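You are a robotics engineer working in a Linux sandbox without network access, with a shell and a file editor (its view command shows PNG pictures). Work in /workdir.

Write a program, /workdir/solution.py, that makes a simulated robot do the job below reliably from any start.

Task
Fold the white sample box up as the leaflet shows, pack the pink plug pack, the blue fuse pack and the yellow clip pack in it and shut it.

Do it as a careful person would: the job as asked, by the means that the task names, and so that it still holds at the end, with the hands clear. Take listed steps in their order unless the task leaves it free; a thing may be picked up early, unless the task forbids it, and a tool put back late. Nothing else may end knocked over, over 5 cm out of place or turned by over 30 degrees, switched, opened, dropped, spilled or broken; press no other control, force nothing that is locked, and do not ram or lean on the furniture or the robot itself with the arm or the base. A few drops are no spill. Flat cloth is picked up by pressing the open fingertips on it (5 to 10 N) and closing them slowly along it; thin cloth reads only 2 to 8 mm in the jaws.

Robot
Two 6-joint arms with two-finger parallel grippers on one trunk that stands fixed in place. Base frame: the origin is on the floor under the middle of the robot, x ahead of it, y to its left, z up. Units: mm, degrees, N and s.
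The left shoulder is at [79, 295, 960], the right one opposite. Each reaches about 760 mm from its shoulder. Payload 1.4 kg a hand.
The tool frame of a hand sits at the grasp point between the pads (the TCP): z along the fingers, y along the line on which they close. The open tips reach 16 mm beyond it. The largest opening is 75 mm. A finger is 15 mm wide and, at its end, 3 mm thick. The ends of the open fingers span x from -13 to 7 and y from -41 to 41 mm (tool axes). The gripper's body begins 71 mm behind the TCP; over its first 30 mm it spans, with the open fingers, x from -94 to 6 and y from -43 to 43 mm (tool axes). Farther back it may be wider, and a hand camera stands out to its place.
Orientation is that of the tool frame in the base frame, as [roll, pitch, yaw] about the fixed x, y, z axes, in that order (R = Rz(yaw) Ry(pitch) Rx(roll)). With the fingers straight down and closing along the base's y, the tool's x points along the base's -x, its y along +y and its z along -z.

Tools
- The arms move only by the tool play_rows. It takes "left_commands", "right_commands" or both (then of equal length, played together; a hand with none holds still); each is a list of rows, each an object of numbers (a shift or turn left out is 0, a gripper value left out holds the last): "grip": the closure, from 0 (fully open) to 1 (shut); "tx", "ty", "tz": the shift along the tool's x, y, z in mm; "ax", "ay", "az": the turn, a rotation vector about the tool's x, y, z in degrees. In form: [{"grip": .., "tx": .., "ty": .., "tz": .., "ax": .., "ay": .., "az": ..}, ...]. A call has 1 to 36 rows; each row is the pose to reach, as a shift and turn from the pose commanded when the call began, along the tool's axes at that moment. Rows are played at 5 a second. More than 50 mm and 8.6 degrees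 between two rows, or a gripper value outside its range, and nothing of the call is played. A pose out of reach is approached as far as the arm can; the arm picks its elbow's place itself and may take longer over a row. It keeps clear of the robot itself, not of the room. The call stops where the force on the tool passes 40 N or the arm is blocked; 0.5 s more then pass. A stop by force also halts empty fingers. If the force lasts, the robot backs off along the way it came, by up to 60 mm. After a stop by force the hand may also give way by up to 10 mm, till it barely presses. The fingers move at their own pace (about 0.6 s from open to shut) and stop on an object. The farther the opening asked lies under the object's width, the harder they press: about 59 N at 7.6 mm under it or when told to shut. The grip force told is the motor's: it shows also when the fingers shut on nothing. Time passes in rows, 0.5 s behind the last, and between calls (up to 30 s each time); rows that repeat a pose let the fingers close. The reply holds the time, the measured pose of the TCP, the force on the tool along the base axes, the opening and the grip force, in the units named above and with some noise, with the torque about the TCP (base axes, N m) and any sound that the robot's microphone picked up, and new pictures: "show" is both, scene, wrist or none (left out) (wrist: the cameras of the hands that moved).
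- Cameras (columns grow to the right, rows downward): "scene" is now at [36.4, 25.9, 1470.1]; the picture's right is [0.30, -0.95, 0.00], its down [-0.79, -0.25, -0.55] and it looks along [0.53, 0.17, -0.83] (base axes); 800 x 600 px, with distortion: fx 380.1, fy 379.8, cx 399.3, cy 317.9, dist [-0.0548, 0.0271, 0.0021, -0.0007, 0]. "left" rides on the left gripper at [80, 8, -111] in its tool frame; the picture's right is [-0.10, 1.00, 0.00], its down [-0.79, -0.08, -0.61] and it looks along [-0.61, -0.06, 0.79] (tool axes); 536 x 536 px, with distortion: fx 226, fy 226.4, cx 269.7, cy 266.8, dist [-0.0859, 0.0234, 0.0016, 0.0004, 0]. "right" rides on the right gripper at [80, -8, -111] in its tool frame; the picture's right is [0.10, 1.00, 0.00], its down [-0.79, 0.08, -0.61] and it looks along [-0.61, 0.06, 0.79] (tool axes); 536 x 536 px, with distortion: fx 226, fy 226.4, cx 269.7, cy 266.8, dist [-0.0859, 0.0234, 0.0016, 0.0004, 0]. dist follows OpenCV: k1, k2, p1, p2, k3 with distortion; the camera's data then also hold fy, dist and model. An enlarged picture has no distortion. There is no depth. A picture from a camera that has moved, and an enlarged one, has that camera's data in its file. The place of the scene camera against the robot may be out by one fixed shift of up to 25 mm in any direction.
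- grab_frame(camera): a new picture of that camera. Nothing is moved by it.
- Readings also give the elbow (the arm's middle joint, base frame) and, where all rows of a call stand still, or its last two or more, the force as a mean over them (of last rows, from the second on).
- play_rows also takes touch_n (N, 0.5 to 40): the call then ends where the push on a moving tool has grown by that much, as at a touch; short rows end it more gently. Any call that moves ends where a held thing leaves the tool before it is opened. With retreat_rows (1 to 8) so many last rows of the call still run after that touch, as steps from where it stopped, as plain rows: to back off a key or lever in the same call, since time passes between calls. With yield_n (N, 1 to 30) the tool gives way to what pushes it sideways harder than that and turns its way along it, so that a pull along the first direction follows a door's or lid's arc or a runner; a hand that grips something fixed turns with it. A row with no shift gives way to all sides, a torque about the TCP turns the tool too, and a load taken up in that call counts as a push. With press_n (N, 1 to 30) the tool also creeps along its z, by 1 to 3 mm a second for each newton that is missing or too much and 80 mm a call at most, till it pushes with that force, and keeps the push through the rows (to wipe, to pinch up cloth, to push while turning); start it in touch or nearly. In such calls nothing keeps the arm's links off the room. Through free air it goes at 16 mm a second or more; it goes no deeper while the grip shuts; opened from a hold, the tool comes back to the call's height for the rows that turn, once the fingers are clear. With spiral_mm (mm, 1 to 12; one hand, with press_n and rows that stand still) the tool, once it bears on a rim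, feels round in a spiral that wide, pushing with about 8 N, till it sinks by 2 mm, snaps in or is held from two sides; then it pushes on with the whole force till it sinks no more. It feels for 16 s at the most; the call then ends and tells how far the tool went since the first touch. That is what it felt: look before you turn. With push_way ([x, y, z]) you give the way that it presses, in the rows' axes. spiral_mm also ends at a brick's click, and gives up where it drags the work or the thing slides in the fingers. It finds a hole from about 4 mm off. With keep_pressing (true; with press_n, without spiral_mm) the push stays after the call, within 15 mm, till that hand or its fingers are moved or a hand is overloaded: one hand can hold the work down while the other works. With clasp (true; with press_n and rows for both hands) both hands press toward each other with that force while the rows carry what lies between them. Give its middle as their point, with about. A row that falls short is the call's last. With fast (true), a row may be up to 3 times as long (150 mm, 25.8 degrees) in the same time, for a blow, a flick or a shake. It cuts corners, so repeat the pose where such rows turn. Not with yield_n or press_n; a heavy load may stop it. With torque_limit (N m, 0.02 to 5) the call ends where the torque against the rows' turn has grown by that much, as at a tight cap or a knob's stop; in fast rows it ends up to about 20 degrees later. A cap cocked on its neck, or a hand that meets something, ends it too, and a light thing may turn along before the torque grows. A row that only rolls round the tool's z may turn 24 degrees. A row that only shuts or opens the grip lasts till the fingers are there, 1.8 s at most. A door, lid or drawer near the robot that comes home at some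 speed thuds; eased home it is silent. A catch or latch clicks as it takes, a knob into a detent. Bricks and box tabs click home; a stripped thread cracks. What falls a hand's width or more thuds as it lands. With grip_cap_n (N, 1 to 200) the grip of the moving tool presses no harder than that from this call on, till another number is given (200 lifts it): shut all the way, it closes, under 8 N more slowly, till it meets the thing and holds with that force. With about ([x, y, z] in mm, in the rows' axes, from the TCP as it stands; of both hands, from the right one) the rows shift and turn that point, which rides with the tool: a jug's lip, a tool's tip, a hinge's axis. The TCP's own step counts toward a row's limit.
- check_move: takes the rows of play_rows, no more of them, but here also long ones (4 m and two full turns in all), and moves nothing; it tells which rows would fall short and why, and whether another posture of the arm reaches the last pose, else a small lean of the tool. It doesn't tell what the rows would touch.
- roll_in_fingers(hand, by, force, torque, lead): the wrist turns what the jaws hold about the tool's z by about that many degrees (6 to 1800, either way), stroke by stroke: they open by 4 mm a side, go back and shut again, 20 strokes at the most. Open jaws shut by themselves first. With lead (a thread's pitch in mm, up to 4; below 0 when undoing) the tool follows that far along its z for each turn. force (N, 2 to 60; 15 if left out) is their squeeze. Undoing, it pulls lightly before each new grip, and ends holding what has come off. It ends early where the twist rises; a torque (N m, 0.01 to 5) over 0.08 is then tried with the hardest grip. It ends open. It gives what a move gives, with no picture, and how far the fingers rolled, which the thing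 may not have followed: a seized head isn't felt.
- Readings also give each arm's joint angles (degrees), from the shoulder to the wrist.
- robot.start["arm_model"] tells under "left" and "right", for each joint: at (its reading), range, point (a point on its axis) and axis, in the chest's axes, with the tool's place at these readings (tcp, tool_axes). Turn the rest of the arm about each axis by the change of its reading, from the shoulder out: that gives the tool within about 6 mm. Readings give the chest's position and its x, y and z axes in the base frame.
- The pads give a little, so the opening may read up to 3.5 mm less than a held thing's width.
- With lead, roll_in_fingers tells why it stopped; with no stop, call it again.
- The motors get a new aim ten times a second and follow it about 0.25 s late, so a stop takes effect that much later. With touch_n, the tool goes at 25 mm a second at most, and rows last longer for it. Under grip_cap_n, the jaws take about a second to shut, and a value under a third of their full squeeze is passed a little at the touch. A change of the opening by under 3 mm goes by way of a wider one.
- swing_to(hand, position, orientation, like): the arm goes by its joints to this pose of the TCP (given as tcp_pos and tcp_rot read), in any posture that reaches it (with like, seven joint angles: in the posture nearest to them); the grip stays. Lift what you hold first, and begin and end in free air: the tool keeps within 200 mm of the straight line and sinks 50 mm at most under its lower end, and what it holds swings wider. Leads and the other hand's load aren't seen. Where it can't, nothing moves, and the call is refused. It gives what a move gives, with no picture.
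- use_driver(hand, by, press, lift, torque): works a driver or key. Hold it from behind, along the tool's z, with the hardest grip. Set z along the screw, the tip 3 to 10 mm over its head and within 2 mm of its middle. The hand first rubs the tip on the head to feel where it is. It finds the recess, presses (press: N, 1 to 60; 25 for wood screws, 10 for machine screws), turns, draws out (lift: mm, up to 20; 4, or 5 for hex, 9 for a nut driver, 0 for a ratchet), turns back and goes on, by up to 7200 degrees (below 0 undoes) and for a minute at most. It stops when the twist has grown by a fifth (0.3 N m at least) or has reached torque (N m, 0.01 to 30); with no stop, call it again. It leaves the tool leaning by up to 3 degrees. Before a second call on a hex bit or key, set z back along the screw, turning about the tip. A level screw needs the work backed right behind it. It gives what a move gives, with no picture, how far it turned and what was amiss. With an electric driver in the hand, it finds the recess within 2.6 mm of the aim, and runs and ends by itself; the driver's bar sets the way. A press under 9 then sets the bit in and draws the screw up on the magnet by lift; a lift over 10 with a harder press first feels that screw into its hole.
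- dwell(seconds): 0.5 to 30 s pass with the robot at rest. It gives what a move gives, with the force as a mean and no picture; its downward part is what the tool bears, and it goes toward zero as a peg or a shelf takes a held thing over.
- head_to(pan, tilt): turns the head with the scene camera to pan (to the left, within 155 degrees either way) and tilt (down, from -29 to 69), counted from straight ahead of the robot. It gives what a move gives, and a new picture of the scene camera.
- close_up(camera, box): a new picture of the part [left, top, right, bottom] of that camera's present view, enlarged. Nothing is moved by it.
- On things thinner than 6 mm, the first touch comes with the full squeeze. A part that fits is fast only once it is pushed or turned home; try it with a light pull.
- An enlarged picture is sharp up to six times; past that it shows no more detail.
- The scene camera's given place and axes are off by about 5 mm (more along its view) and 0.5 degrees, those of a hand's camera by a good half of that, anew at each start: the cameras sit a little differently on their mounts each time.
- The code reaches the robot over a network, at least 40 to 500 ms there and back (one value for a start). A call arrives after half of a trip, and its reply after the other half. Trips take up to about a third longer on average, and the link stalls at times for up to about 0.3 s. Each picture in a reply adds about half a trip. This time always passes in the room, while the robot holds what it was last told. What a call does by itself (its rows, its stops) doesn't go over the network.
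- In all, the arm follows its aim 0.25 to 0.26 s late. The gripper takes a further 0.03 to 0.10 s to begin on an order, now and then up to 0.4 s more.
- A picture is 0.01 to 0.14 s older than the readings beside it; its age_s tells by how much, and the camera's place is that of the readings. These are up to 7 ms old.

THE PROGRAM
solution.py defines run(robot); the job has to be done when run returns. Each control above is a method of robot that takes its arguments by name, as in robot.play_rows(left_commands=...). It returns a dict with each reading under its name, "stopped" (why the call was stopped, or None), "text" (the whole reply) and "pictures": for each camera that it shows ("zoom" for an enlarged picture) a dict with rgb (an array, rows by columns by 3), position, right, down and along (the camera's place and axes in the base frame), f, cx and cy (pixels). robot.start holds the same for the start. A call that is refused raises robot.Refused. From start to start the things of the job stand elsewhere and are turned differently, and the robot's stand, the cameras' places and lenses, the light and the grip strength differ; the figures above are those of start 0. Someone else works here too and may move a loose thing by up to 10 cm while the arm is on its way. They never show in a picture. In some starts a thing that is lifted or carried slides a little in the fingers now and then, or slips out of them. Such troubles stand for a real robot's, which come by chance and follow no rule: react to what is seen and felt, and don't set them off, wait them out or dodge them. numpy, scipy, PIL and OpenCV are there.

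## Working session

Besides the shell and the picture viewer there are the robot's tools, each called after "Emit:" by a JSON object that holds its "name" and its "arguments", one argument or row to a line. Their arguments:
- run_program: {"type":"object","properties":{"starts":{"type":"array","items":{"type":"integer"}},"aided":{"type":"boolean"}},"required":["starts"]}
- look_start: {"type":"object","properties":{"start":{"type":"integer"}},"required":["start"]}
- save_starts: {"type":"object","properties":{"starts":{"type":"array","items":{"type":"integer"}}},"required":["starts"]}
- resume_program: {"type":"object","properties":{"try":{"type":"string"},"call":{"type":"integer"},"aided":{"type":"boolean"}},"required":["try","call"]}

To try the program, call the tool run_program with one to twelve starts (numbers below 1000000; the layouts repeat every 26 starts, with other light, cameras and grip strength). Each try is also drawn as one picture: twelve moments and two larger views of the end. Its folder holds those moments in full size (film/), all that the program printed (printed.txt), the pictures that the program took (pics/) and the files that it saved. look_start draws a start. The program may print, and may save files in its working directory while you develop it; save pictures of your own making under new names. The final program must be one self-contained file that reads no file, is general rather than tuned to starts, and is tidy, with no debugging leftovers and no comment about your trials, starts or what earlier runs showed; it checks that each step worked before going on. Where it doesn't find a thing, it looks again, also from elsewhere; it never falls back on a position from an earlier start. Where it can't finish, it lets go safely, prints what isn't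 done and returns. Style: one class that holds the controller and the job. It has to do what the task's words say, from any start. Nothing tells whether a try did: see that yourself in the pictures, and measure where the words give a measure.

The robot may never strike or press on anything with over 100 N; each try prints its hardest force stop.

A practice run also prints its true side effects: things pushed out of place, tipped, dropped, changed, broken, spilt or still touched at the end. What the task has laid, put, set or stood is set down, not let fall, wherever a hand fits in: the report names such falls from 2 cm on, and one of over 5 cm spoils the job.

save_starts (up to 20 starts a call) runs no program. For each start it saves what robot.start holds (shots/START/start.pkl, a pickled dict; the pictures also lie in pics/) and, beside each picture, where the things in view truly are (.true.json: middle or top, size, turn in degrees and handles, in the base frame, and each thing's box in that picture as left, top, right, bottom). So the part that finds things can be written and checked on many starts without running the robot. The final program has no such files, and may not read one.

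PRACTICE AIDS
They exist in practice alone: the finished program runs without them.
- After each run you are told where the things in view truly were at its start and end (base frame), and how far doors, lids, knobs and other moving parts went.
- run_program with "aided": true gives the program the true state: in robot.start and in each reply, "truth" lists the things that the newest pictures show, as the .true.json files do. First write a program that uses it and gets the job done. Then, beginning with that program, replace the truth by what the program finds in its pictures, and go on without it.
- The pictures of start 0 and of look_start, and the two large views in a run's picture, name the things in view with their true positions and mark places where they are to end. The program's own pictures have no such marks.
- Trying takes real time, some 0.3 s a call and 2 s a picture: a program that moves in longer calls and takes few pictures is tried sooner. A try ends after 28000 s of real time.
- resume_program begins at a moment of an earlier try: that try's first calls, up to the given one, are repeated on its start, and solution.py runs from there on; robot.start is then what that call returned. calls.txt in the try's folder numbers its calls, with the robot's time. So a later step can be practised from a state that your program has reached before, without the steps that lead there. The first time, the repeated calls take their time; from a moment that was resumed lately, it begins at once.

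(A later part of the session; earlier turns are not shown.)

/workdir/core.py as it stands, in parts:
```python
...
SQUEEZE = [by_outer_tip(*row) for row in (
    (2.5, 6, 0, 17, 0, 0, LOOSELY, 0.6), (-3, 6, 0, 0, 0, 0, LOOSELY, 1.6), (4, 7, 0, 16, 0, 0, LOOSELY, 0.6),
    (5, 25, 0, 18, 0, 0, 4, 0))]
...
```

View /workdir/pics/m.jpg

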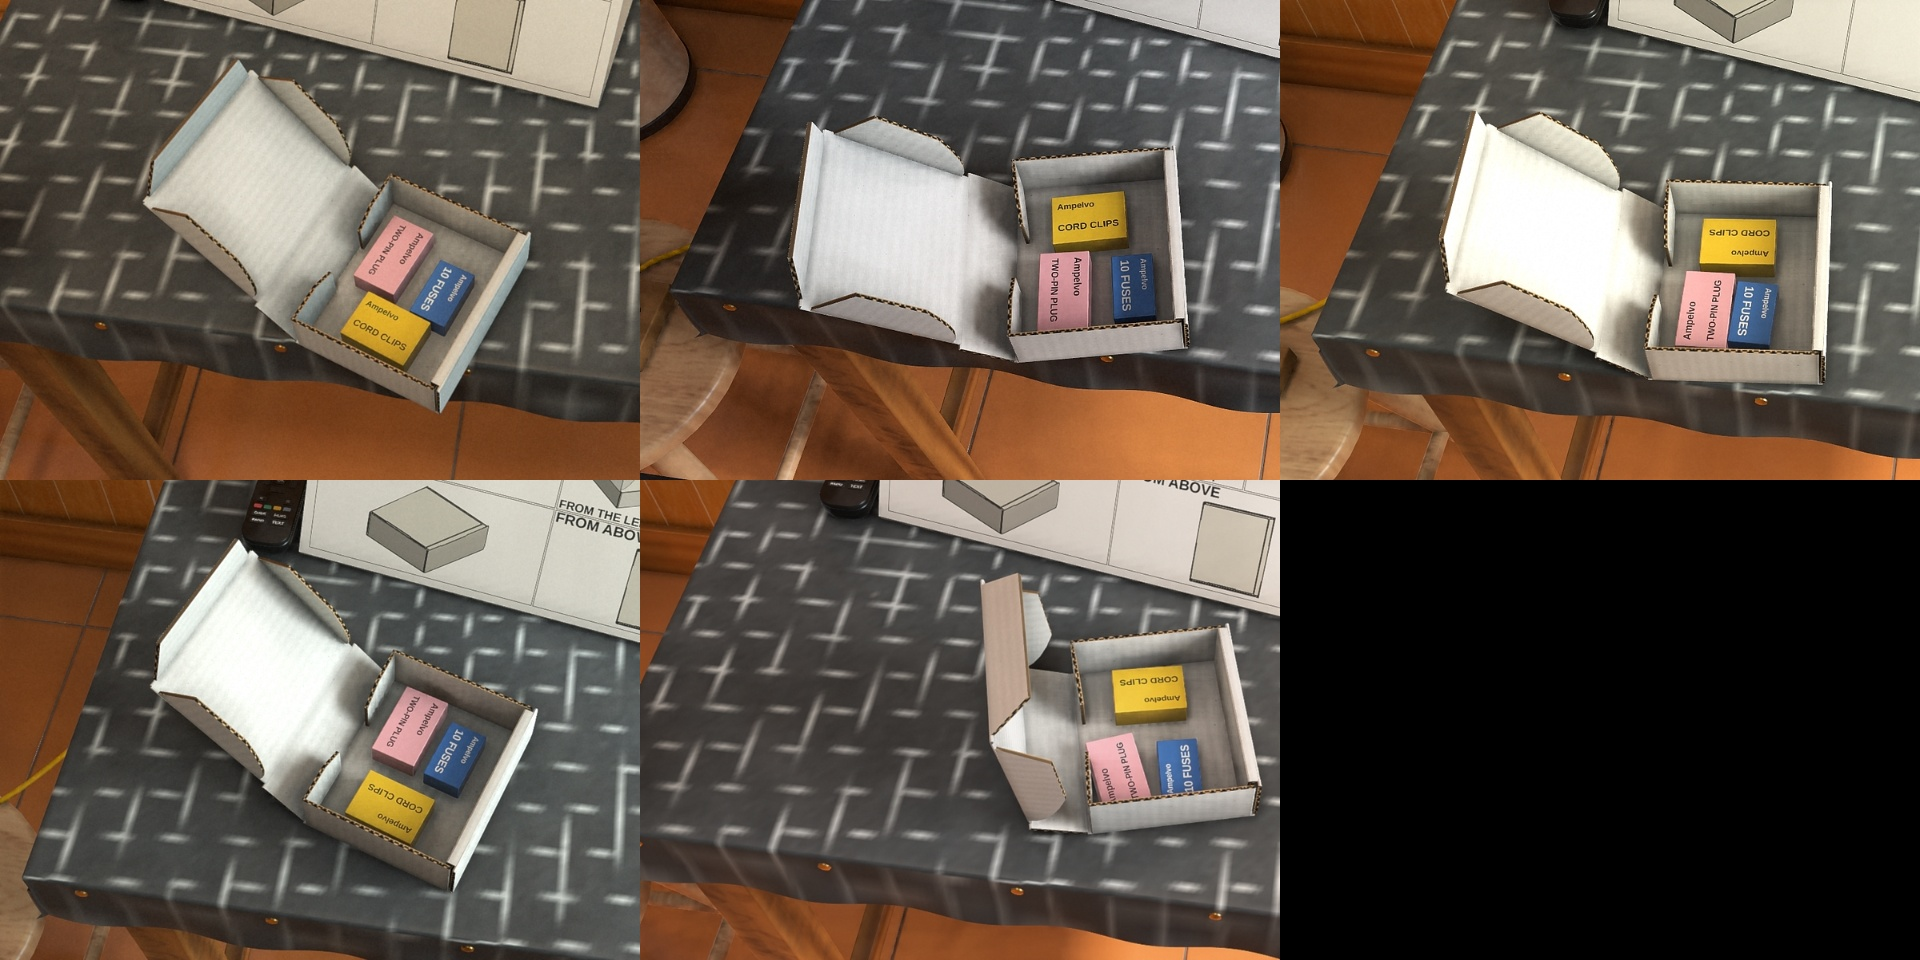

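```bash
cd /workdir; cat tl tf; ./tl 075_start38 200 582 | cut -c1-1500; grep -n 'ASTRAY' runs/075_*/log.txt | cut -c1-120
```

```text
#!/bin/bash
# lid trace: tl RUN nlines
awk '/way lid/{f=1} f' runs/$1/log.txt | grep '^#\|stopp\|block\|click\|thud' | grep -v 'way lid\|glance' | sed 's/^# //; s/\[ */[/g; s/  */ /g; s/\. / /g; s/\.\]/]/g; s/NW=[0-9]* //; s/FW=[0-9]* //; s/back=/b/; s/lid=/l/; s/flap=/f/; s/play_rows.*\[.\(stopped\|heard\)/\1/; s/follow \(.\).*\[/== \1 [/' | cut -c1-70 | sed -n "${3:-1},$2p" | paste - - | expand -t 72 | sed 's/   */  | /'
#!/bin/bash
# front trace: tf RUN from to
./tr $1 $2 $3 | grep -v 'glance\|way ' | sed 's/front=/f/; s/rim=/r/; s/inner=/i/; s/NFE=/E/; s/FFE=//; s/NS=/S/; s/FS=//; s/play_rows.*\[.\(stopped\|heard\)/\1/; s/follow \(.\).*\[/== \1 [/; s/ F \[/[/; s/stopped in row//' | cut -c1-${4:-76} | paste - - | expand -t 80 | sed 's/   */ | /'
runs/075_start26/log.txt:297:# 222   ASTRAY Astray the left hand was stopped
runs/075_start26/log.txt:673:# 464   ASTRAY Astray the box has moved
runs/075_start27/log.txt:310:# 233   ASTRAY Astray the left hand was stopped
runs/075_start27/log.txt:704:# 487   ASTRAY Astray the left hand was stopped
runs/075_start28/log.txt:342:# 258   ASTRAY Astray the right hand was stopped
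runs/075_start28/log.txt:501:# 363   ASTRAY Astray the right hand was stopped
runs/075_start29/log.txt:256:# 190   ASTRAY Astray the left hand was stopped
runs/075_start29/log.txt:270:# 199   ASTRAY Astray the left hand was stopped
runs/075_start30/log.txt:116:# 84   ASTRAY Astray the left hand was stopped
runs/075_start30/log.txt:248:# 182   ASTRAY Astray the left hand was stopped
runs/075_start31/log.txt:630:# 424   ASTRAY Astray the pink plug pack is not where it was
runs/075_start31/log.txt:711:# 462   ASTRAY Astray the pink plug pack was missed
runs/075_start31/log.txt:736:# 473   ASTRAY Astray the pink plug pack was missed
runs/075_start32/log.txt:58:# 43   ASTRAY Astray the left hand was stopped
runs/075_start32/log.txt:72:# 52   ASTRAY Astray the left hand was stopped
runs/075_start32/log.txt:86:# 61   ASTRAY Astray the left hand was stopped
runs/075_start32/log.txt:332:# 245   ASTRAY Astray the left hand was stopped
runs/075_start32/log.txt:347:# 254   ASTRAY Astray the left hand was stopped
runs/075_start32/log.txt:910:# 613   ASTRAY Astray the pink plug pack is not where it was
runs/075_start33/log.txt:73:# 54   ASTRAY Astray the left hand was stopped
runs/075_start33/log.txt:310:# 237   ASTRAY Astray the right hand was stopped
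runs/075_start34/log.txt:573:# 397   ASTRAY Astray the right hand was stopped
runs/075_start35/log.txt:263:# 197   ASTRAY Astray the right hand was stopped
runs/075_start37/log.txt:59:# 44   ASTRAY Astray the left hand was stopped
runs/075_start37/log.txt:252:# 185   ASTRAY Astray the left hand was stopped
runs/075_start38/log.txt:297:# 224   ASTRAY Astray the left hand was stopped
```

```bash
cd /workdir; ./tl 075_start38 230 58
```

```text
629 l [5.8 -3.6 105.2] F [-3 7 9] w0 b91 l44 f54 tilt 2  | 631 l [6.5 -4.5 104.5] F [-2 8 10] w0 b91 l44 f54 tilt 2
633 l [6.6 -5.6 104.1] F [-2 9 13] w0 b91 l44 f54 tilt 2  | == r [-36 112.9 -33 34 1.3 2.2]
635 r [5.5 -94.4 58.2] F [2 1 -0] w22 b91 l44 f54  | 637 r [4.9 -105 103.2] F [-0 1 -0] w22 b91 l44 f54 
639 r [5.3 -86.7 113.1] F [-3 -5 -0] w34 b91 l44 f54  | 641 r [6 -79.1 95.8] F [1 -5 -1] w34 b91 l44 f86 
643 r [5.8 -77.6 94.6] F [1 -5 -3] w34 b91 l44 f90  | 645 r [5.5 -77.9 95.8] F [-2 -8 -4] w33 b91 l44 f88 
647 r [5.3 -78.9 98.4] F [2 -7 -4] w33 b91 l44 f85  | 649 r [6.2 -62.9 85.6] F [2 -4 -3] w34 b91 l44 f119 
 == l [12 0 -8 0 0 15]  | 651 l [5.2 2.4 111 ] F [1 2 0] w0 b87 l43 f124 
653 l [6.4 90.8 102.5] F [2 -1 0] w0 b59 l26 f67  | 655 l [8.1 92.6 30.6] F [-2 3 11] w0 b3 l100 f71 tilt 3
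657 l [8.1 92.3 30.1] F [-1 2 15] w0 b3 l100 f71 tilt 3  | 659 l [8.4 92 30.2] F [-1 4 18] w0 b2 l101 f71 tilt 3
661 l [8.2 91.9 29.7] F [-0 4 20] w0 b1 l101 f71  | 663 l [7.6 88.5 28.6] F [-4 7 22] w0 b-0 l104 f74 
665 l [7.2 87.9 28.8] F [-2 10 20] w0 b-0 l104 f79  | 667 l [7.1 87.5 28.4] F [-4 11 20] w0 b-0 l105 f88 
669 l [8.1 79.2 28.6] F [-1 9 19] w0 b-0 l105 f89  | 671 l [4.8 68.9 -0.7] F [-0 5 16] w0 b24 l86 f67 
673 l [2.1 71.1 -4 ] F [1 3 26] w0 b25 l84 f67  | == r [-40.5 75 0 34 0 0 ]
675 r [-10.8 -34 78.1] F [-1 -0 -0] w34 b25 l84 f67  | 677 r [-6.2 -37.5 85.2] F [-0 -1 1] w34 b25 l84 f67 
679 r [0.4 -37 94.5] F [-4 -0 0] w34 b25 l84 f67  | 681 r [3.1 -39.3 97.1] F [-2 -0 1] w34 b25 l84 f67 
683 r [2.9 -32.3 89 ] F [1 1 -0] w31 b25 l84 f67  | 685 r [3.8 -34.6 89.4] F [3 1 -1] w31 b25 l84 f67 
687 r [4 -36.6 89.1] F [3 1 -0] w31 b25 l84 f67  | 689 r [3.9 -36.6 88.6] F [0 1 -0] w31 b25 l84 f67 
691 r [2.3 -34.2 83.5] F [1 0 0] w27 b25 l84 f67  | 693 r [1.8 -36.7 82.5] F [1 0 -0] w27 b25 l84 f67 
695 r [1.7 -36.7 82.4] F [1 1 0] w27 b25 l84 f67  | 697 r [1.2 -37.7 81.7] F [1 0 0] w27 b25 l84 f67 
699 r [-0.4 -31.9 80.6] F [1 0 0] w27 b25 l84 f67  | 701 r [-0.9 -33.5 75 ] F [-1 -0 -0] w27 b25 l84 f67 
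703 r [-1 -33 75.4] F [-1 0 0] w27 b25 l84 f67  | 705 r [-1 -33 75.3] F [-0 -0 1] w27 b25 l84 f67 
707 r [1.6 -34.9 72.1] F [1 1 1] w27 b25 l84 f67  | 709 r [1.3 -35.3 70.2] F [0 0 1] w27 b25 l84 f67 
711 r [0.7 -35.5 68.3] F [1 1 0] w27 b25 l84 f67  | 713 r [0.6 -35.9 66.5] F [-1 -0 -0] w27 b25 l84 f67 
715 r [2.8 -41.4 62.7] F [0 0 -1] w27 b25 l84 f67  | 717 r [9 -60.1 52.3] F [-2 -1 -0] w31 b25 l84 f67 
719 r [6.4 -61 48.4] F [-2 -1 -0] w34 b25 l84  | 721 r [6 -55.8 52.2] F [-1 -0 -0] w34 b25 l84 f67 
723 r [5.7 -50.9 52.1] F [-1 0 -0] w34 b25 l84 f67  | 725 r [6 -46.4 50.8] F [-1 -1 -0] w34 b25 l84 f67 
727 r [-1.8 -46 35.2] F [-2 -1 0] w34 b25 l84  | 729 r [-11.7 -56.1 8.9] F [-0 -2 1] w34 b20 l87 
731 r [5 -43.9 43.5] F [-3 -1 -1] w34 b21 l76  | 733 r [4.5 -39.3 75.8] F [1 2 0] w34 b21 l75 f58 
 == l [30 100 -12 0 0 0]  | 735 l [8.2 72.8 10.8] F [-1 1 -1] w0 b23 l68 f58 
737 l [8.6 72.2 7.9] F [2 -1 -0] w0 b24 l68 f58  | 739 l [5.2 74.7 3.6] F [0 -1 0] w0 b24 l67 f58 
741 l [3.4 91.1 4.1] F [3 -1 -1] w0 b22 l61 f58  | 743 l [3.6 92.6 6.6] F [3 -1 -1] w0 b22 l61 f58 
745 l [5.6 91.5 8.5] F [-0 0 -1] w0 b22 l61 f58  | 747 l [6.3 90.9 100.9] F [-2 0 0] w0 l61 f58 
```

```bash
cd /workdir; ./tl 075_start37 230 58
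```

```text
595 l [4.2 -6.6 90.4] F [-1 2 1] w0 b91 l58 f53  | == r [-36 112.9 -33 34 1.3 2.2]
597 r [5.1 -89.9 58.7] F [1 1 -1] w22 b91 l58 f53  | 599 r [4.7 -101 102.8] F [-1 -1 -0] w22 b91 l58 f53 
601 r [5.6 -52.2 127.3] F [-2 -2 0] w34 b91 l58 f53  | 603 r [4.9 -48.2 115.2] F [-0 -1 1] w34 b91 l58 f53 
605 r [6.3 -46.8 116.9] F [-1 -1 -0] w34 b91 l58 f53  | 607 r [1.6 -42.1 98.1] F [1 -1 1] w34 b90 l60 f67 
 == l [12 0 -8 0 0 15]  | 609 l [6.2 0.5 111.1] F [0 0 -2] w0 b90 l60 f67 
611 l [7.4 91.2 102.2] F [0 0 -0] w0 b90 l61 f67  | 613 l [4.7 92.3 7.5] F [-0 0 1] w0 b90 l61 f67 
615 l [4.9 73.4 4.9] F [-1 1 0] w0 b90 l61 f67  | 617 l [3.8 74.5 0.8] F [-1 2 7] w0 b90 l61 f67 
619 l [3.3 76.1 0.1] F [1 0 20] w0 b90 l61 f67  | == r [-40.5 75 0 34 0 0 ]
621 r [-0.5 -39.4 91.6] F [2 -2 2] w34 b89 l63 f74  | 623 r [0 -39 92.8] F [-1 -2 0] w34 b89 l62 f75 
625 r [0.5 -38.2 95.8] F [-1 -2 1] w34 b89 l61 f75  | 627 r [1.5 -38 98.7] F [-2 -1 1] w34 b89 l60 f75 
629 r [1.2 -34.4 92.4] F [-0 -2 1] w31 b89 l61 f90  | 631 r [1.8 -35.8 90.9] F [-3 -2 0] w31 b89 l61 f89 
633 r [2.3 -36.3 91.6] F [-1 -1 2] w31 b89 l61 f88  | 635 r [2.5 -36.6 91.5] F [-1 -1 0] w31 b89 l61 f88 
637 r [2.5 -36.7 87.2] F [-1 -2 2] w27 b89 l64 f91  | 639 r [3.1 -37.2 84.8] F [-1 -0 1] w27 b89 l65 f91 
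641 r [3 -36.9 85 ] F [-1 -1 2] w27 b89 l65 f91  | 643 r [3 -37.1 84.3] F [0 -2 2] w27 b89 l66 f91 
645 r [4 -38.3 75.6] F [-0 -3 1] w27 b89 l70 f94  | 647 r [4 -38.1 75 ] F [-2 -2 1] w27 b89 l70 f94 
649 r [4.1 -37.9 74.8] F [-1 -3 1] w27 b89 l71 f95  | 651 r [4 -37.8 74.8] F [-1 -3 1] w27 b89 l71 f95 
653 r [6.8 -36 73.2] F [1 -2 2] w27 b89 l71 f103  | 655 r [7.3 -36.2 72.3] F [0 -2 1] w27 b89 l71 f104 
657 r [7.3 -36.8 70.6] F [1 -2 1] w27 b89 l72 f103  | 659 r [7.4 -37 70.7] F [1 -1 2] w27 b89 l72 f103 
661 r [7.5 -40.6 63.8] F [-0 -1 0] w27 b89 l76 f98  | 663 r [10.7 -45.8 64.1] F [-0 -0 1] w30 b88 l78 f94 
665 r [10.3 -52.1 53.4] F [-3 -0 1] w34 b87 l87 f90  | 667 r [9.5 -51.4 53.6] F [1 0 0] w34 b86 l87 f90 
669 r [5.1 -48.8 52.9] F [0 -1 0] w34 b86 l88 f90  | 671 r [1 -46.7 52.4] F [-3 -3 0] w34 b86 l88 f90 
673 r [2 -45.3 47.3] F [-4 -5 2] w34 b87 l93 f87  | 675 r [1.4 -44.7 45.2] F [-1 -3 8] w34 b87 l96 f83 
677 r [4 -43.4 47.4] F [3 3 -0] w34 b87 l96 f83  | 679 r [4.1 -38.3 74.4] F [2 2 -1] w34 b87 l96 f83 
 == l [30 100 -12 0 0 0]  | 681 l [4.2 73.4 3.3] F [-1 -0 -1] w0 b87 l96 f83 
683 l [7.1 91 9.8] F [2 -0 -0] w0 b87 l96 f83  | 685 l [5.6 91.2 101.2] F [-1 0 -1] w0 b87 l96 f83 
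690 LOOK t1361/1686/135 0.79 0.15 c0.52 [-6.3 4 3.1] b89/87 l91/96  | 
```

```bash
cd /workdir; for d in runs/075_*; do echo -n "${d#runs/075_start}: "; grep 'LOOK.* c[0-9-].*\] \(NW\|FW\|flap\)\|pinch .*wing' $d/log.txt | sed 's/.*LOOK.*\] //; s/# *pinch//; s/ wing//; s/inset /i/; s/\[.*\]//' | tr '\n' '|' | sed 's/  */ /g' | cut -c1-420; echo; done; awk '/way lid/{f=1} f' runs/075_start38/log.txt | grep '^# 6[0-3]' | cut -c1-110 | tail -14
```

```text
26:  near 30 ('left', array(), (1, 0)) i35|NW=18/20 | near 30 ('left', array(), (1, 0)) i36|NW=79/79 | near 30 ('left', array(), (1, 0)) i41|NW=89/90 | far 30 ('left', array(), (1, 0)) i35|FW=2/2 | far 30 ('left', array(), (-1, 0)) i35|FW=28/31 | far 30 ('left', array(), (-1, 0)) i38|FW=91/90 |flap=18/20 |flap=50/49 |flap=56/55 |

27:  near 30 ('left', array(), (1, 0)) i35|NW=31/32 | near 30 ('left', array(), (1, 0)) i39|NW=90/91 | far 30 ('left', array(), (-1, 0)) i35|FW=1/0 | far 30 ('left', array(), (-1, 0)) i35|FW=1/0 | far 30 ('left', array(), (-1, 0)) i35|FW=7/7 | far 30 ('left', array(), (-1, 0)) i35|FW=32/33 | far 30 ('left', array(), (-1, 0)) i40|FW=98/98 |flap=8/9 |flap=52/50 |

28:  near 30 ('left', array(), (1, 0)) i35|NW=31/32 | near 30 ('left', array(), (1, 0)) i39|NW=88/90 | far 30 ('left', array(), (-1, 0)) i35|FW=8/7 | far 30 ('left', array(), (-1, 0)) i35|FW=28/33 | far 30 ('left', array(), (-1, 0)) i39|FW=90/90 |flap=30/28 |flap=57/57 |

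29:  near 30 ('left', array(), (1, 0)) i35|NW=30/32 | near 30 ('left', array(), (1, 0)) i39|NW=91/92 | far 30 ('left', array(), (-1, 0)) i35|FW=21/20 | far 30 ('left', array(), (-1, 0)) i37|FW=80/80 | far 30 ('left', array(), (-1, 0)) i41|FW=90/90 |flap=27/26 |flap=56/55 |

30: 
31:  near 30 ('left', array(), (1, 0)) i35|NW=28/32 | near 30 ('left', array(), (1, 0)) i39|NW=88/89 | far 30 ('left', array(), (-1, 0)) i35|FW=8/5 | far 30 ('left', array(), (-1, 0)) i35|FW=27/31 | far 30 ('left', array(), (-1, 0)) i38|FW=90/90 |flap=13/13 |flap=57/54 |

32:  near 30 ('left', array(), (1, 0)) i35|NW=24/26 | near 30 ('left', array(), (1, 0)) i37|NW=88/90 | far 30 ('left', array(), (-1, 0)) i35|FW=3/5 | far 30 ('left', array(), (-1, 0)) i35|FW=24/29 | far 30 ('left', array(), (-1, 0)) i37|FW=86/86 |flap=12/15 |flap=54/52 |

33:  near 30 ('left', array(), (-1, 0)) i35|NW=8/11 | near 30 ('left', array(), (-1, 0)) i35|NW=34/37 | near 26 ('left', array(), (-1, 0)) i40|NW=89/91 | far 30 ('left', array(), (1, 0)) i35|FW=27/28 | far 30 ('left', array(), (-1, 0)) i38|FW=88/88 |flap=32/33 |flap=56/55 |

34:  near 30 ('left', array(), (1, 0)) i35|NW=7/8 | near 30 ('left', array(), (1, 0)) i35|NW=32/34 | near 30 ('left', array(), (1, 0)) i39|NW=89/90 | far 30 ('left', array(), (-1, 0)) i35|FW=0 | far 30 ('left', array(), (-1, 0)) i35|FW=0 | far 30 ('left', array(), (1, 0)) i35|FW=1 | far 30 ('left', array(), (1, 0)) i35|FW=22 | far 30 ('left', array(), (1, 0)) i37|FW=82/82 | far 30 ('left', array(), (1, 0)) i41|FW=101/102

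35: 
37:  near 30 ('left', array(), (1, 0)) i35|NW=18/20 | near 30 ('left', array(), (1, 0)) i36|NW=77/79 | near 30 ('left', array(), (1, 0)) i41|NW=88/90 | far 30 ('left', array(), (-1, 0)) i35|FW=2/0 | far 30 ('left', array(), (-1, 0)) i35|FW=16/13 | far 30 ('left', array(), (-1, 0)) i36|FW=76/76 | far 30 ('left', array(), (-1, 0)) i41|FW=93/93 |flap=8/8 |flap=31/33 |flap=54/54 |

38:  near 30 ('left', array(), (1, 0)) i35|NW=29/32 | near 30 ('left', array(), (1, 0)) i39|NW=86/87 | far 30 ('left', array(), (-1, 0)) i35|FW=1/1 | far 30 ('left', array(), (-1, 0)) i35|FW=13/11 | far 30 ('left', array(), (-1, 0)) i36|FW=75/74 | far 30 ('left', array(), (-1, 0)) i41|FW=95/94 |flap=16/14 |flap=36/35 |flap=55/54 |

# 613     r [  3.6 -56.   30.8] F [-4. -3.  0.] w9 back=91 lid=19 flap=54 NW=86 FW=94 
# 615     r [  5.2 -53.1  32.1] F [-3. -3. -0.] w24 back=91 lid=16 flap=54 NW=86 FW=94 
# 617     r [  2.3 -51.4  39. ] F [2. 1. 0.] w28 back=91 lid=16 flap=54 NW=86 FW=94 
# 619     r [  1.7 -49.8  46.3] F [ 3. -1. -1.] w38 back=91 lid=16 flap=54 NW=86 FW=94 
# 621     r [  4.4 -54.8  51.7] F [ 0. -1.  1.] w36 back=91 lid=17 flap=54 NW=86 FW=94 
# 623     r [  3.  -57.2  45.9] F [-1. -1.  0.] w22 back=91 lid=19 flap=54 NW=86 FW=94 
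# 625     l [  5.4   8.5 109.5] F [2. 1. 0.] w0 back=91 lid=40 flap=54 NW=86 FW=94 
# 627     l [  5.1  -1.6 105.3] F [-3.  7.  7.] w0 back=91 lid=44 flap=54 NW=86 FW=94 tilt 2
# 629     l [  5.8  -3.6 105.2] F [-3.  7.  9.] w0 back=91 lid=44 flap=54 NW=86 FW=94 tilt 2
# 631     l [  6.5  -4.5 104.5] F [-2.  8. 10.] w0 back=91 lid=44 flap=54 NW=85 FW=94 tilt 2
# 633     l [  6.6  -5.6 104.1] F [-2.  9. 13.] w0 back=91 lid=44 flap=54 NW=84 FW=94 tilt 2
# 635     r [  5.5 -94.4  58.2] F [ 2.  1. -0.] w22 back=91 lid=44 flap=54 NW=83 FW=94 
# 637     r [   4.9 -105.   103.2] F [-0.  1. -0.] w22 back=91 lid=44 flap=54 NW=82 FW=94 
# 639     r [  5.3 -86.7 113.1] F [-3. -5. -0.] w34 back=91 lid=44 flap=54 NW=82 FW=94 
```

```bash
cd /workdir; for d in runs/075_*; do echo -n "${d#runs/075_start}: "; grep 'LOOK.* c[0-9-].*\] \(front\|rim\)\|click\|MISREAD' $d/log.txt | sed 's/^# \([0-9]*\) LOOK.*\] /\1 /; s/^\([0-9]*\) play.*heard: \([a-z, ]*\).*/\1 \2/' | tr '\n' '|' | sed 's/  */ /g; s/front=/f/g; s/rim=/r/g' | cut -c1-520; echo; done
```

```text
26: 227 r8 |268 f48 r9 |355 f50 r55 |458 f89 r113 FBE=84/77 NBE=100/78 |468 f47 r54 NBE=92/78 |545 click, click|557 f88 r82 FBE=84/90 |

27: 227 r3 |238 r6 |286 f50 r8 |348 click, click|385 f91 r77 |

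28: 263 r8 |310 f50 r8 |372 f90 r66 |396 click, click|425 f90 r66 |

29: 195 r4 |204 r10 |247 f49 r10 |332 f54 r60 |423 f54 r56 |508 click, click|519 f91 r63 |

30: 187 r5 |196 r13 |244 f42 r10 |343 f49 r53 |448 f46 r56 |541 f47 r56 |640 f50 r52 |729 f50 r55 |

31: 203 r8 |250 f50 r8 |335 click, click|348 f93 r83 |

32: 250 r5 |259 r10 |302 f46 r8 |390 f42 r60 |486 f92 r89 |507 click, click|534 f89 r84 |

33: 242 r8 |284 f48 r9 |365 f46 r61 |446 f58 r51 |528 f90 r84 |551 click, click|588 f90 r66 |# MISREAD lid|

34: 221 r6 |280 f45 r6 |360 f92 r113 |406 f46 r60 |499 f54 r59 |555 click, click|591 f91 r68 |

35: 202 r6 |253 f50 r6 |338 f54 r56 |427 f91 r84 |492 f91 r66 |547 f91 r60 |609 f91 r84 |

37: 190 r5 |199 r10 |240 f42 r10 |320 click, click|333 f94 r83 |

38: 229 r5 |239 r9 |292 f54 r9 |341 click, click|374 f91 r80 |
```

```bash
cd /workdir; cat > fz.py <<'E'
# front attempts: last trace of each stage, all of SQUEEZE/PULL/LEAVE/PRESS
import sys,glob,re
for d in sorted(glob.glob('runs/'+sys.argv[1])):
    L=open(d+'/log.txt').read().split('press 2')[1:]
    for a in L:
        a=a.split(' LOOK ')[0] if ' LOOK ' not in a.split('follow')[0] else 'follow'+a.split('follow',1)[1].split(' LOOK ')[0]
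        out=[]
        for k,st in enumerate(a.split('follow')[1:]):
            T=[]
            for l in st.split('\n'):
                m=re.match(r'# (\d+) +r \[ *(\S+) +(\S+) +(\S+) *\] F \[ *(\S+) +(\S+) +(\S+) *\] w(\d+)(.*)',l)
                if m:
                    g=dict(re.findall(r'(\w+)=(-?\d+)',m[9])); T.append('z%.0fw%s:%s+%s'%(float(m[4]),m[8],g.get('rim','?'),g.get('inner','?'))+('f'+g['front'] if abs(int(g.get('front',90))-90)>2 else '')+('t' if 'tilt' in l else '')); n=m[1]
                if 'click' in l: T.append('CLICK')
                if 'stopped' in l: T.append('STOP')
            out.append(' '.join(T[-3:] if k==0 else T[2:-1] if k==4 else T))
        print(d[10:],n,' | '.join(out))
E
python3 fz.py '075_*' | cut -c5-
```

```text
26 348 z3w28:80+73 z3w28:80+73 z4w28:80+73 | z5w18:78+90 z5w9:69+111 z7w16:68+103 z17w18:65+99 z22w18:65+98 | z22w9:68+112 z9w9:69+111 z0w9:70+110 | z2w9:69+111 z4w9:69+111 z11w32:61+86f86 z56w55:46+66f52 | z58w0:46+66f52 z58w0:46+66f52 z52w0:47+67f52 z52w0:48+67f52 z52w0:48+67f52 z52w0:48+67f52 z46w0:51+73f50 z44w0:51+73f50 z41w0:51+73f50
26 449 z3w20:67+98 z3w20:67+98 z3w20:67+98 | z8w17:67+102 z8w9:70+110 z8w16:69+102 z18w18:66+100t z25w18:66+99t | z21w9:70+110 z15w9:70+110 z7w9:72+108 | z8w9:72+108 z10w9:72+109 z14w32:62+86f86 z56w55:46+66f52 | z56w0:46+66f48 z57w0:46+66f48 z53w0:47+66f48 z52w0:48+68f48 z52w0:48+68f48 z51w0:48+69f48 z45w0:51+74f48 z44w0:51+74f48 z42w0:51+74f47Traceback (most recent call last):
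  File "/workdir/fz.py", line 6, in <module>
    a=a.split(' LOOK ')[0] if ' LOOK ' not in a.split('follow')[0] else 'follow'+a.split('follow',1)[1].split(' LOOK ')[0]
                                                                                 ~~~~~~~~~~~~~~~~~~~^^^
IndexError: list index out of range
```

```bash
cd /workdir; sed -i "s/^    for a in L:/    for a in [a for a in L if 'follow' in a]:/; s/T\[2:-1\] if k==4/T[-4:-1] if k==4/; s/T\[-3:\] if k==0/T[-1:] if k==0/" fz.py; python3 fz.py '075_*' | cut -c5-
```

```text
26 348 z4w28:80+73 | z5w18:78+90 z5w9:69+111 z7w16:68+103 z17w18:65+99 z22w18:65+98 | z22w9:68+112 z9w9:69+111 z0w9:70+110 | z2w9:69+111 z4w9:69+111 z11w32:61+86f86 z56w55:46+66f52 | z46w0:51+73f50 z44w0:51+73f50 z41w0:51+73f50
26 449 z3w20:67+98 | z8w17:67+102 z8w9:70+110 z8w16:69+102 z18w18:66+100t z25w18:66+99t | z21w9:70+110 z15w9:70+110 z7w9:72+108 | z8w9:72+108 z10w9:72+109 z14w32:62+86f86 z56w55:46+66f52 | z45w0:51+74f48 z44w0:51+74f48 z42w0:51+74f47
26 550 z3w20:68+96 | z5w17:69+102 z5w9:69+111 z8w16:68+103 z19w18:66+99t z26w18:65+98t | z22w9:70+110t z16w9:70+110 z13w9:71+109 | z15w9:71+109 z18w9:71+109 z15w32:71+108 z58w55:71+108 | CLICK z46w0:81+98 z42w0:90+91
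27 377 z6w28:97+57 | STOP z8w20:75+94 z8w17:77+92 z8w9:71+109 z8w16:77+101 z25w18:79+100 | z30w9:79+101 CLICK z26w9:80+100 z22w9:80+100 | z22w9:80+100 z24w9:80+100 z19w32:80+98 z67w55:80+98 | z49w0:80+98 z46w0:80+98 z46w0:80+98
28 363 z4w28:98+55 | z6w19:80+87 z6w9:70+110 z6w16:71+100 z18w18:71+94 z23w18:71+92 | z24w12:72+102 z14w12:72+102 STOP z5w9:71+109 STOP
28 419 z8w36:79+100 | z6w17:79+100 z6w9:79+101 z7w16:80+99 z23w18:80+99 | z25w9:80+100 CLICK z22w9:80+100 z10w9:80+100 | z11w9:80+100 z14w9:80+100 z14w32:80+99 z64w55:80+99 | z48w0:80+99 z47w0:81+98 z42w0:95+86
29 325 z6w28:98+55 | z9w19:82+84 z8w8:71+109 z8w16:71+104 z25w18:71+92 z28w18:71+91 | z28w12:72+101 z18w12:72+101 z14w12:72+101 | z14w8:70+110 z18w8:70+110 z20w32:69+84f87 z65w55:58+64f52 | z49w0:59+65f52 z46w0:59+65f52 z44w0:59+65f52
29 416 z5w21:75+91 | z7w17:75+94 z7w8:70+110 z8w16:70+101 z23w18:70+94 z25w18:70+92 z27w18:70+90 | z28w11:71+103 z18w12:71+103 z13w12:71+103 | z13w8:69+111 z17w8:70+111 z23w32:68+84f87 z66w55:57+65f52 | z48w0:58+65f52 z45w0:58+65f52 z44w0:58+65f52
29 513 z5w20:75+92 | z6w18:75+94 z7w8:70+110 z8w16:71+104 z21w18:70+94 z26w18:70+91 z29w18:70+90 | z29w9:69+110 z24w9:72+109 z6w9:75+106 | z6w8:75+105 z11w8:76+105 z11w32:76+103 z65w54:76+102 | CLICK z46w0:81+98 z46w0:81+98
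30 336 z6w28:70+83 | z8w18:68+100 z8w9:69+111 z9w16:65+105 z16w18:61+105 z24w18:60+105t z25w18:59+104t z28w18:59+103t | z24w9:63+117 z19w9:63+116 z14w9:65+115 | z14w9:65+115 z18w9:65+115 z21w32:55+94f86 z66w54:40+68f52 | z50w0:44+80f46 z46w0:44+81f47 z45w0:44+81f47
30 439 z5w20:59+105 | STOP z7w17:59+109 z7w17:59+110 z8w8:62+118 z10w16:59+111 z19w21:56+108 z23w18:56+108t z26w18:55+107t z28w18:55+106 | z25w9:60+119 z20w9:60+119 z19w8:60+119 | z19w8:60+119 z23w8:60+119 z28w32:51+91f84 z66w55:40+71f52 | z49w0:44+82f46 z46w0:44+82f46 z45w0:44+82f46
30 534 z6w20:60+108 | z8w18:58+109 z8w8:61+118 z9w16:60+111 z18w18:56+110t z22w18:55+109t z25w18:54+108t z29w18:54+107t | z26w9:59+120 z20w9:61+119 z16w9:62+118 | z15w9:62+118 z19w9:62+118 z22w32:54+94f86 z66w54:40+71f52 | z49w0:44+82f47 z46w0:44+82f47 z45w0:43+82f48
30 631 z6w20:58+108 | STOP z7w20:56+108 z7w17:57+111 z7w8:61+119 z10w16:59+110 z20w18:55+110t z25w18:54+109t z28w18:54+108t z28w18:54+108t | z24w9:59+120 z19w8:60+119 z19w8:60+119 | z18w8:60+119 z22w8:60+119 z26w32:52+93f85 z68w55:40+71f52 | z51w0:43+80f47 z47w0:43+81f51 z45w0:43+82f51
30 722 z6w20:57+108 | z8w15:57+114 z7w8:60+119 z8w16:59+111 z18w18:56+110 z23w18:54+109 z26w18:54+108 z28w18:53+107 | z26w8:58+121 z21w8:60+120 z21w8:60+119 | z21w8:60+119 z25w8:60+119 z27w32:52+92f85 z65w55:40+72f52 | z50w0:43+80f50 z46w0:43+81f51 z45w0:43+81f51
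31 340 z7w29:97+55 | STOP z10w18:72+97 z10w17:73+96 z9w9:70+110 z11w16:71+100 z24w18:70+93 z29w18:70+91 | z28w9:70+110 z19w9:72+108 z2w9:77+104 | z3w9:77+104 z8w9:77+104 z14w33:77+102 z67w55:78+101 | CLICK z47w0:82+97 z45w0:87+92
32 379 z6w28:97+56 | z8w19:81+85 z8w9:70+110 z10w16:71+100 z20w18:71+95 z27w18:70+91 | z27w12:72+101 z15w12:72+101 STOP z7w11:70+108 z-0w10:70+108 | z2w9:70+110 z7w9:70+110 z9w32:70+92 z61w55:57+65f52 | z50w0:59+68f41 z46w0:59+68f40 z43w0:59+68f40
32 480 z6w20:72+94 | z8w17:70+99 z9w9:69+111 z9w16:70+103 z21w18:70+95 z27w18:70+92 | z27w9:70+110 z8w9:72+109 z1w9:72+109 | z3w9:72+109 z8w9:71+109 z13w32:71+108 z69w54:71+107 | z51w0:71+107 z48w0:72+106 z44w0:73+106
32 528 z10w36:76+102 | z8w17:77+102 z8w9:77+103 z12w16:78+101 z25w18:78+101 | z27w9:78+102 z20w9:79+101 CLICK z18w9:80+100 | z19w9:80+100 z24w9:80+100 z15w32:80+99 z66w55:80+99 | z50w0:80+99 z47w0:80+98 z44w0:84+95
33 356 z3w28:98+55 | STOP z8w18:75+94 z8w17:74+96 z8w9:70+110 z10w16:70+100 z21w18:71+93 z23w18:71+93t | z23w12:71+103t z13w12:71+103 z-4w10:70+108 | z1w9:70+110 z6w9:70+110 z14w32:69+79f86 z64w55:57+64f52 | z46w0:58+65f52 z43w0:58+66f52 z39w0:57+66f52
33 439 z4w20:75+92 | z5w17:75+94 z5w8:70+110 z6w16:70+101 z16w18:70+96 z24w18:70+92 | z23w10:71+107 z11w10:71+107 z-4w11:70+108 | z1w9:70+110 z6w9:70+110 z9w32:69+88 z64w55:57+65f52 | z46w1:58+66f52 z43w1:58+66f52 z39w1:58+66f52
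33 522 z4w20:71+96 | z5w16:70+101 z6w9:70+110 z6w16:70+103 z20w18:70+94 z24w18:70+92 | z23w10:70+108 z12w9:72+108 z-4w9:73+108 | z1w8:73+108 z5w8:73+108 z14w32:72+106 z65w55:72+106 | z48w0:72+106 z45w0:73+106 z41w0:74+105
33 582 z10w36:78+101 | z5w17:78+101 z5w9:78+103 z7w16:78+101 z25w18:78+101 | z26w9:78+102 z21w9:78+102 CLICK z13w9:80+100 | z20w9:80+100 z24w9:80+100 z22w32:80+98 z65w55:80+98 | z47w0:80+98 z45w0:80+98 z40w0:89+91
34 353 z6w28:98+54 | z7w19:82+84 z6w8:70+110 z7w16:71+100 z19w18:72+93 z24w18:72+91 | z23w12:72+100 z15w13:72+100 z-1w14:71+103 | z4w9:70+110 z6w8:70+110 z11w32:70+85 z63w54:58+64f52 | z48w0:59+65f52 z46w0:59+65f52 z43w0:55+69f53
34 397 z43w37:72+52f47 | z44w18:70+54f46 z47w0:56+69f44 z48w16:56+69f44 z49w18:56+69f44 z49w18:56+69f44 z49w18:56+69f44 z48w18:56+69f44 | z48w0:56+70f45 z44w0:50+76f46 STOP z48w0:49+76f46 STOP
34 490 z5w20:78+88 | z6w17:74+95 z6w8:70+110 z8w16:71+100 z19w18:73+92 z25w18:72+91t | z24w13:74+98t z16w13:73+99 z-0w12:70+106 | z3w9:71+109 z6w9:71+109 z10w32:70+81f86 z63w55:57+64f52 | z48w0:58+65f52 z46w0:58+66f52 z43w0:57+66f52
34 582 z4w20:77+89 | STOP z8w16:75+95 z7w16:75+95 z6w8:71+109 z6w16:70+106 z23w18:70+106 | z24w9:70+110 z21w9:70+110 CLICK z8w9:81+99 | z15w9:81+99 z17w9:82+99 z13w32:82+97 z62w55:82+97 | z49w0:82+97 z47w0:82+97 z43w0:91+89
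35 331 z5w28:90+69 | z6w18:80+87 z6w9:71+110 z10w16:70+108 z27w18:70+108 | z27w9:70+110 z21w9:70+110 z20w9:70+110 | z21w9:70+110 z26w9:70+110 z20w32:68+85f87 z66w54:56+65f52 | z47w0:58+66f52 z44w0:58+66f52 z42w0:58+66f52
35 420 z4w20:74+92 | z6w18:69+99 z7w9:70+110 z7w16:70+103 z24w18:69+93 z25w18:69+93 z26w18:69+92 z30w18:69+88f87 | z30w10:70+108 z2w9:72+108 z0w9:72+108 | z2w9:72+108 z6w8:72+108 z9w32:72+106 z66w56:72+106 | z50w0:72+106 z46w0:72+106 z44w0:73+106
35 486 z10w36:77+102 | z7w17:77+102 z7w9:77+103 z7w16:78+101 z25w18:78+101 | z25w9:78+102 z17w10:80+100 z1w9:82+99 | z2w9:82+99 z7w9:82+99 z10w32:82+97 z68w55:82+97 | z49w0:82+97 z46w0:82+97 z44w0:83+96
35 541 z11w36:83+96 | z6w17:83+96 z7w9:83+98 z7w16:83+96 z25w18:83+96 | z26w9:83+97 z20w9:83+97 z19w9:83+97 | z20w9:83+97 z24w9:83+97 z18w32:83+96 z66w55:83+96 | z50w0:83+96 z46w0:83+96 z44w0:84+95
35 603 z10w36:84+95 | z7w17:84+95 z6w9:84+96 z9w16:84+94 z23w18:84+94 z29w18:84+94 | z29w10:84+95 z17w10:85+95 z1w9:86+95 | z2w9:86+95 z6w9:86+95 z13w32:86+93 z70w55:86+93 | z49w0:86+93 z46w0:86+93 z44w0:86+93
37 325 z6w28:79+75 | STOP z8w20:73+98 z8w17:69+100 z8w9:69+111 z9w16:68+103 z23w16:67+100 z28w16:66+95 | z26w9:70+110 z4w9:78+102 z4w9:78+102 | z4w9:78+102 z7w9:78+102 z10w32:77+102 z64w54:77+102 | CLICK z48w0:80+98 z47w0:80+98
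38 366 z6w28:98+55 | STOP z8w18:74+97 z9w17:77+92 z8w8:70+110 z10w16:70+108 z28w18:70+108 | z28w9:69+110 CLICK z18w9:81+99 z11w9:82+98 | z11w9:82+98 z14w9:82+98 z19w32:82+97 z66w55:82+97 | z50w0:82+97 z47w0:82+97 z46w0:84+95
```

```bash
cd /workdir; ./tf 075_start32 440 530; echo; ./tf 075_start30 245 300
```

```text
440 r [-0.4 -55.9 5.9][-4 -1 4] w20 f89 r72 i94 E90 90 S92 92 | 442 r [-0.3 -55.8 6.2][-3 0 3] w20 f89 r72 i94 E90 90 S92 92 
 == r [-13 25 0 18 0 0] | 444 r [3.4 -56.4 8.3][-0 1 0] w17 f89 r70 i99 E90 90 S92 92 
446 r [4.4 -58 8.8][1 2 -0] w9 f90 r69 i111 E90 90 S92 92 | 448 r [4.7 -56.3 9 ][-2 -0 -1] w16 f89 r70 i103 E90 90 S92 92 
450 r [6 -54.6 20.6][-0 1 -0] w18 f88 r70 i95 E90 90 S92 92 | 452 r [5.7 -55 27.3][1 2 -1] w18 f88 r70 i92 E90 90 S92 92 
 == r [-3 7 0 0 0 24] | 454 r [5 -57.6 27 ][-0 -0 -0] w9 f90 r70 i110 E90 90 S92 92 
456 r [2.3 -58.3 8.4][-1 -0 12] w9 f90 r72 i109 E90 90 S92 92 | 458 r [1 -58.2 0.7][-1 0 18] w9 f90 r72 i109 E90 90 S92 92 
 == r [-41 64 0 55 0 0] | 460 r [2.2 -57.9 2.8][-1 0 13] w9 f90 r72 i109 E90 90 S92 92 
462 r [5.2 -58 8.3][2 3 1] w9 f90 r71 i109 E90 90 S92 92 | 464 r [6.6 -55 12.6][-0 0 -0] w32 f90 r71 i108 E90 90 S92 92 
466 r [7.9 -47.5 69.3][-3 -3 -1] w54 f90 r71 i107 E90 90 S92 92 | == r [-5 60 0 0 0 0]
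468 r [6.3 -56 60.1][-3 -4 -0] w13 f90 r71 i107 E90 90 S92 92 | 470 r [7.6 -54.5 57.3][0 1 1] w0 f90 r71 i107 E90 90 S92 92 
472 r [6.9 -55.8 53.3][0 1 1] w0 f90 r71 i107 E90 90 S92 92 | 474 r [6 -56 51.4][-3 -3 5] w0 f90 r71 i107 E90 90 S92 92 
476 r [4.3 -55.5 47.6][-1 -1 14] w0 f90 r72 i106 E90 90 S92 92 | 478 r [2.3 -56.4 43.8][-1 1 21] w0 f89 r73 i106 E90 90 S92 92 
480 r [7.4 -56.5 67.1][-4 -4 -1] w0 f90 r72 i107 E90 90 S92 92 | 486 LOOK t1284/1483/127 0.66 0.39 c0.35 [-33.1 -1.2 20.4] f92 r89 
 press 2 | 488 l [-1.7 29.5 55.9][1 0 0] w58 f90 r72 i107 E90 S92 92 
491 l [-6.3 28.2 32.4][4 2 15] w53 f90 r75 i104 E90 S92 91 | == r [-28 7 0 36 0 0]
494 r [6.8 -52.1 9.7][2 3 -0] w36 f90 r76 i102 E90 S92 91 | == r [-13 25 0 18 0 0]
496 r [8.1 -54.2 8.3][1 2 0] w17 f90 r77 i102 E90 S92 91 | 498 r [9 -57.7 8.2][0 1 0] w9 f90 r77 i103 E90 S92 91 
500 r [8.5 -57 12.2][-1 -1 0] w16 f90 r78 i101 E90 S92 91 | 502 r [5.3 -59.2 24.9][-0 0 0] w18 f90 r78 i101 E90 S92 91 
 == r [-3 7 0 0 0 24] | 504 r [6.5 -58 26.8][1 1 -0] w9 f90 r78 i102 E90 S92 92 
506 r [3.7 -57.2 20.3][-0 1 17] w9 f90 r79 i101 E90 S92 91 | 507 heard: click, click'] 
508 r [3.3 -57.5 17.6][-3 -1 23] w9 f90 r80 i100 E90 S92 91 | == r [-41 64 0 55 0 0]
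510 r [4.2 -57.1 19.1][-2 -0 18] w9 f90 r80 i100 E90 S92 91 | 512 r [6.9 -58.4 23.8][-5 -4 4] w9 f90 r80 i100 E90 S92 92 
514 r [7.8 -54 15 ][0 0 -0] w32 f89 r80 i99 E90 S92 92 | 516 r [7.5 -50.3 65.5][-1 -3 -0] w55 f89 r80 i99 E90 S92 92 
 == r [-5 60 0 0 0 0] | 518 r [7.5 -56.6 60.2][-2 -2 -1] w0 f89 r80 i99 E90 S92 92 
520 r [6.5 -57.5 53.2][2 2 0] w0 f89 r80 i99 E90 S92 92 | 522 r [5 -56.7 50.5][-4 -5 3] w0 f89 r80 i99 E90 S92 92 
524 r [3.9 -56.1 47.1][1 1 14] w0 f90 r80 i98 E90 S92 92 | 526 r [2.6 -57 44 ][-1 0 19] w0 f90 r84 i95 E90 S92 92 
528 r [7.6 -57.5 66 ][2 1 -0] w0 f89 r85 i94 E90 S92 92 | 

246 l [1.8 28 65.6][-0 1 1] w75 f39 r1 i29 E85 83 S77 75 | 249 LOOK t647/772/74 0.75 [-32.1 -8.6 -0.7] 
 == r [-24.7 6 0 28.2 1 4 ] | 254 r [8.9 -96.3 64.6][-1 -2 0] w10 f55 r3 i32 E89 86 S92 88 
256 r [8 -85.2 67.3][-0 -1 -0] w20 f69 r4 i33 E89 87 S92 88 | 258 r [3.6 -73.5 60.8][-2 -3 2] w25 f83 r4 i34 E89 89 S92 88 
260 r [3.7 -73.6 61.5][-1 -2 -0] w25 f83 r4 i34 E89 89 S92 88 | 262 r [3.2 -62.3 59 ][-4 -6 3] w25 f90 r8 i40 E90 90 S92 88 
264 r [3.2 -62.5 59.3][-3 -4 3] w25 f91 r8 i40 E90 90 S92 88 | 266 r [3 -62.3 60.1][-2 -3 1] w25 f91 r8 i40 E90 90 S92 88 
268 r [3.3 -62.4 60.5][-2 -4 1] w25 f91 r8 i40 E90 90 S92 88 | 270 r [2.4 -58.6 52.9][-1 -3 9] w25 f91 r16 i56 E90 90 S92 88 
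272 r [1.8 -50.6 40.2][-0 -0 6] w25 f90 r54 i58 E90 90 S92 88 | 274 r [2.3 -50.6 34.3][-1 -1 6] w25 f90 r66 i61 E90 90 S92 88 
276 r [2.4 -48.9 20.9][-0 -0 4] w28 f90 r70 i75 E90 90 S92 88 | 278 r [0.8 -50.7 5.8][-2 -1 4] w28 f89 r70 i83 E90 90 S92 88 
280 r [1.7 -50.9 6 ][-3 -0 5] w28 f89 r70 i83 E90 90 S92 88 | 282 r [1.7 -50.9 6.2][-3 -1 4] w28 f89 r70 i83 E90 90 S92 88 
284 r [1.7 -50.9 6.4][-1 1 3] w28 f89 r70 i83 E90 90 S92 88 | 286 r [1.8 -50.9 6.5][-2 -0 3] w28 f89 r70 i83 E90 90 S92 88 
 == r [-13 25 0 18 0 0] | 288 r [3.1 -53.8 7.6][1 2 0] w18 f90 r68 i100 E90 90 S92 88 
290 r [3.5 -57.8 8 ][1 1 -0] w9 f90 r69 i111 E90 90 S92 88 | 292 r [3.5 -55.2 9.1][-2 -0 -1] w16 f89 r65 i105 E90 90 S92 88 
294 r [3.3 -54.1 16.1][1 1 -3] w18 f89 r61 i105 E90 90 S92 89 | 296 r [2.9 -54.1 24 ][1 2 -2] w18 f89 r60 i105 E90 90 S92 89 tilt 2
298 r [3.3 -54.4 25.4][-1 2 -2] w18 f88 r59 i104 E90 90 S92 89 tilt 2 | 300 r [3.8 -54.2 28.5][2 4 -2] w18 f88 r59 i103 E90 89 S92 89 tilt 2
 == r [-3 7 0 0 0 24] | 
```

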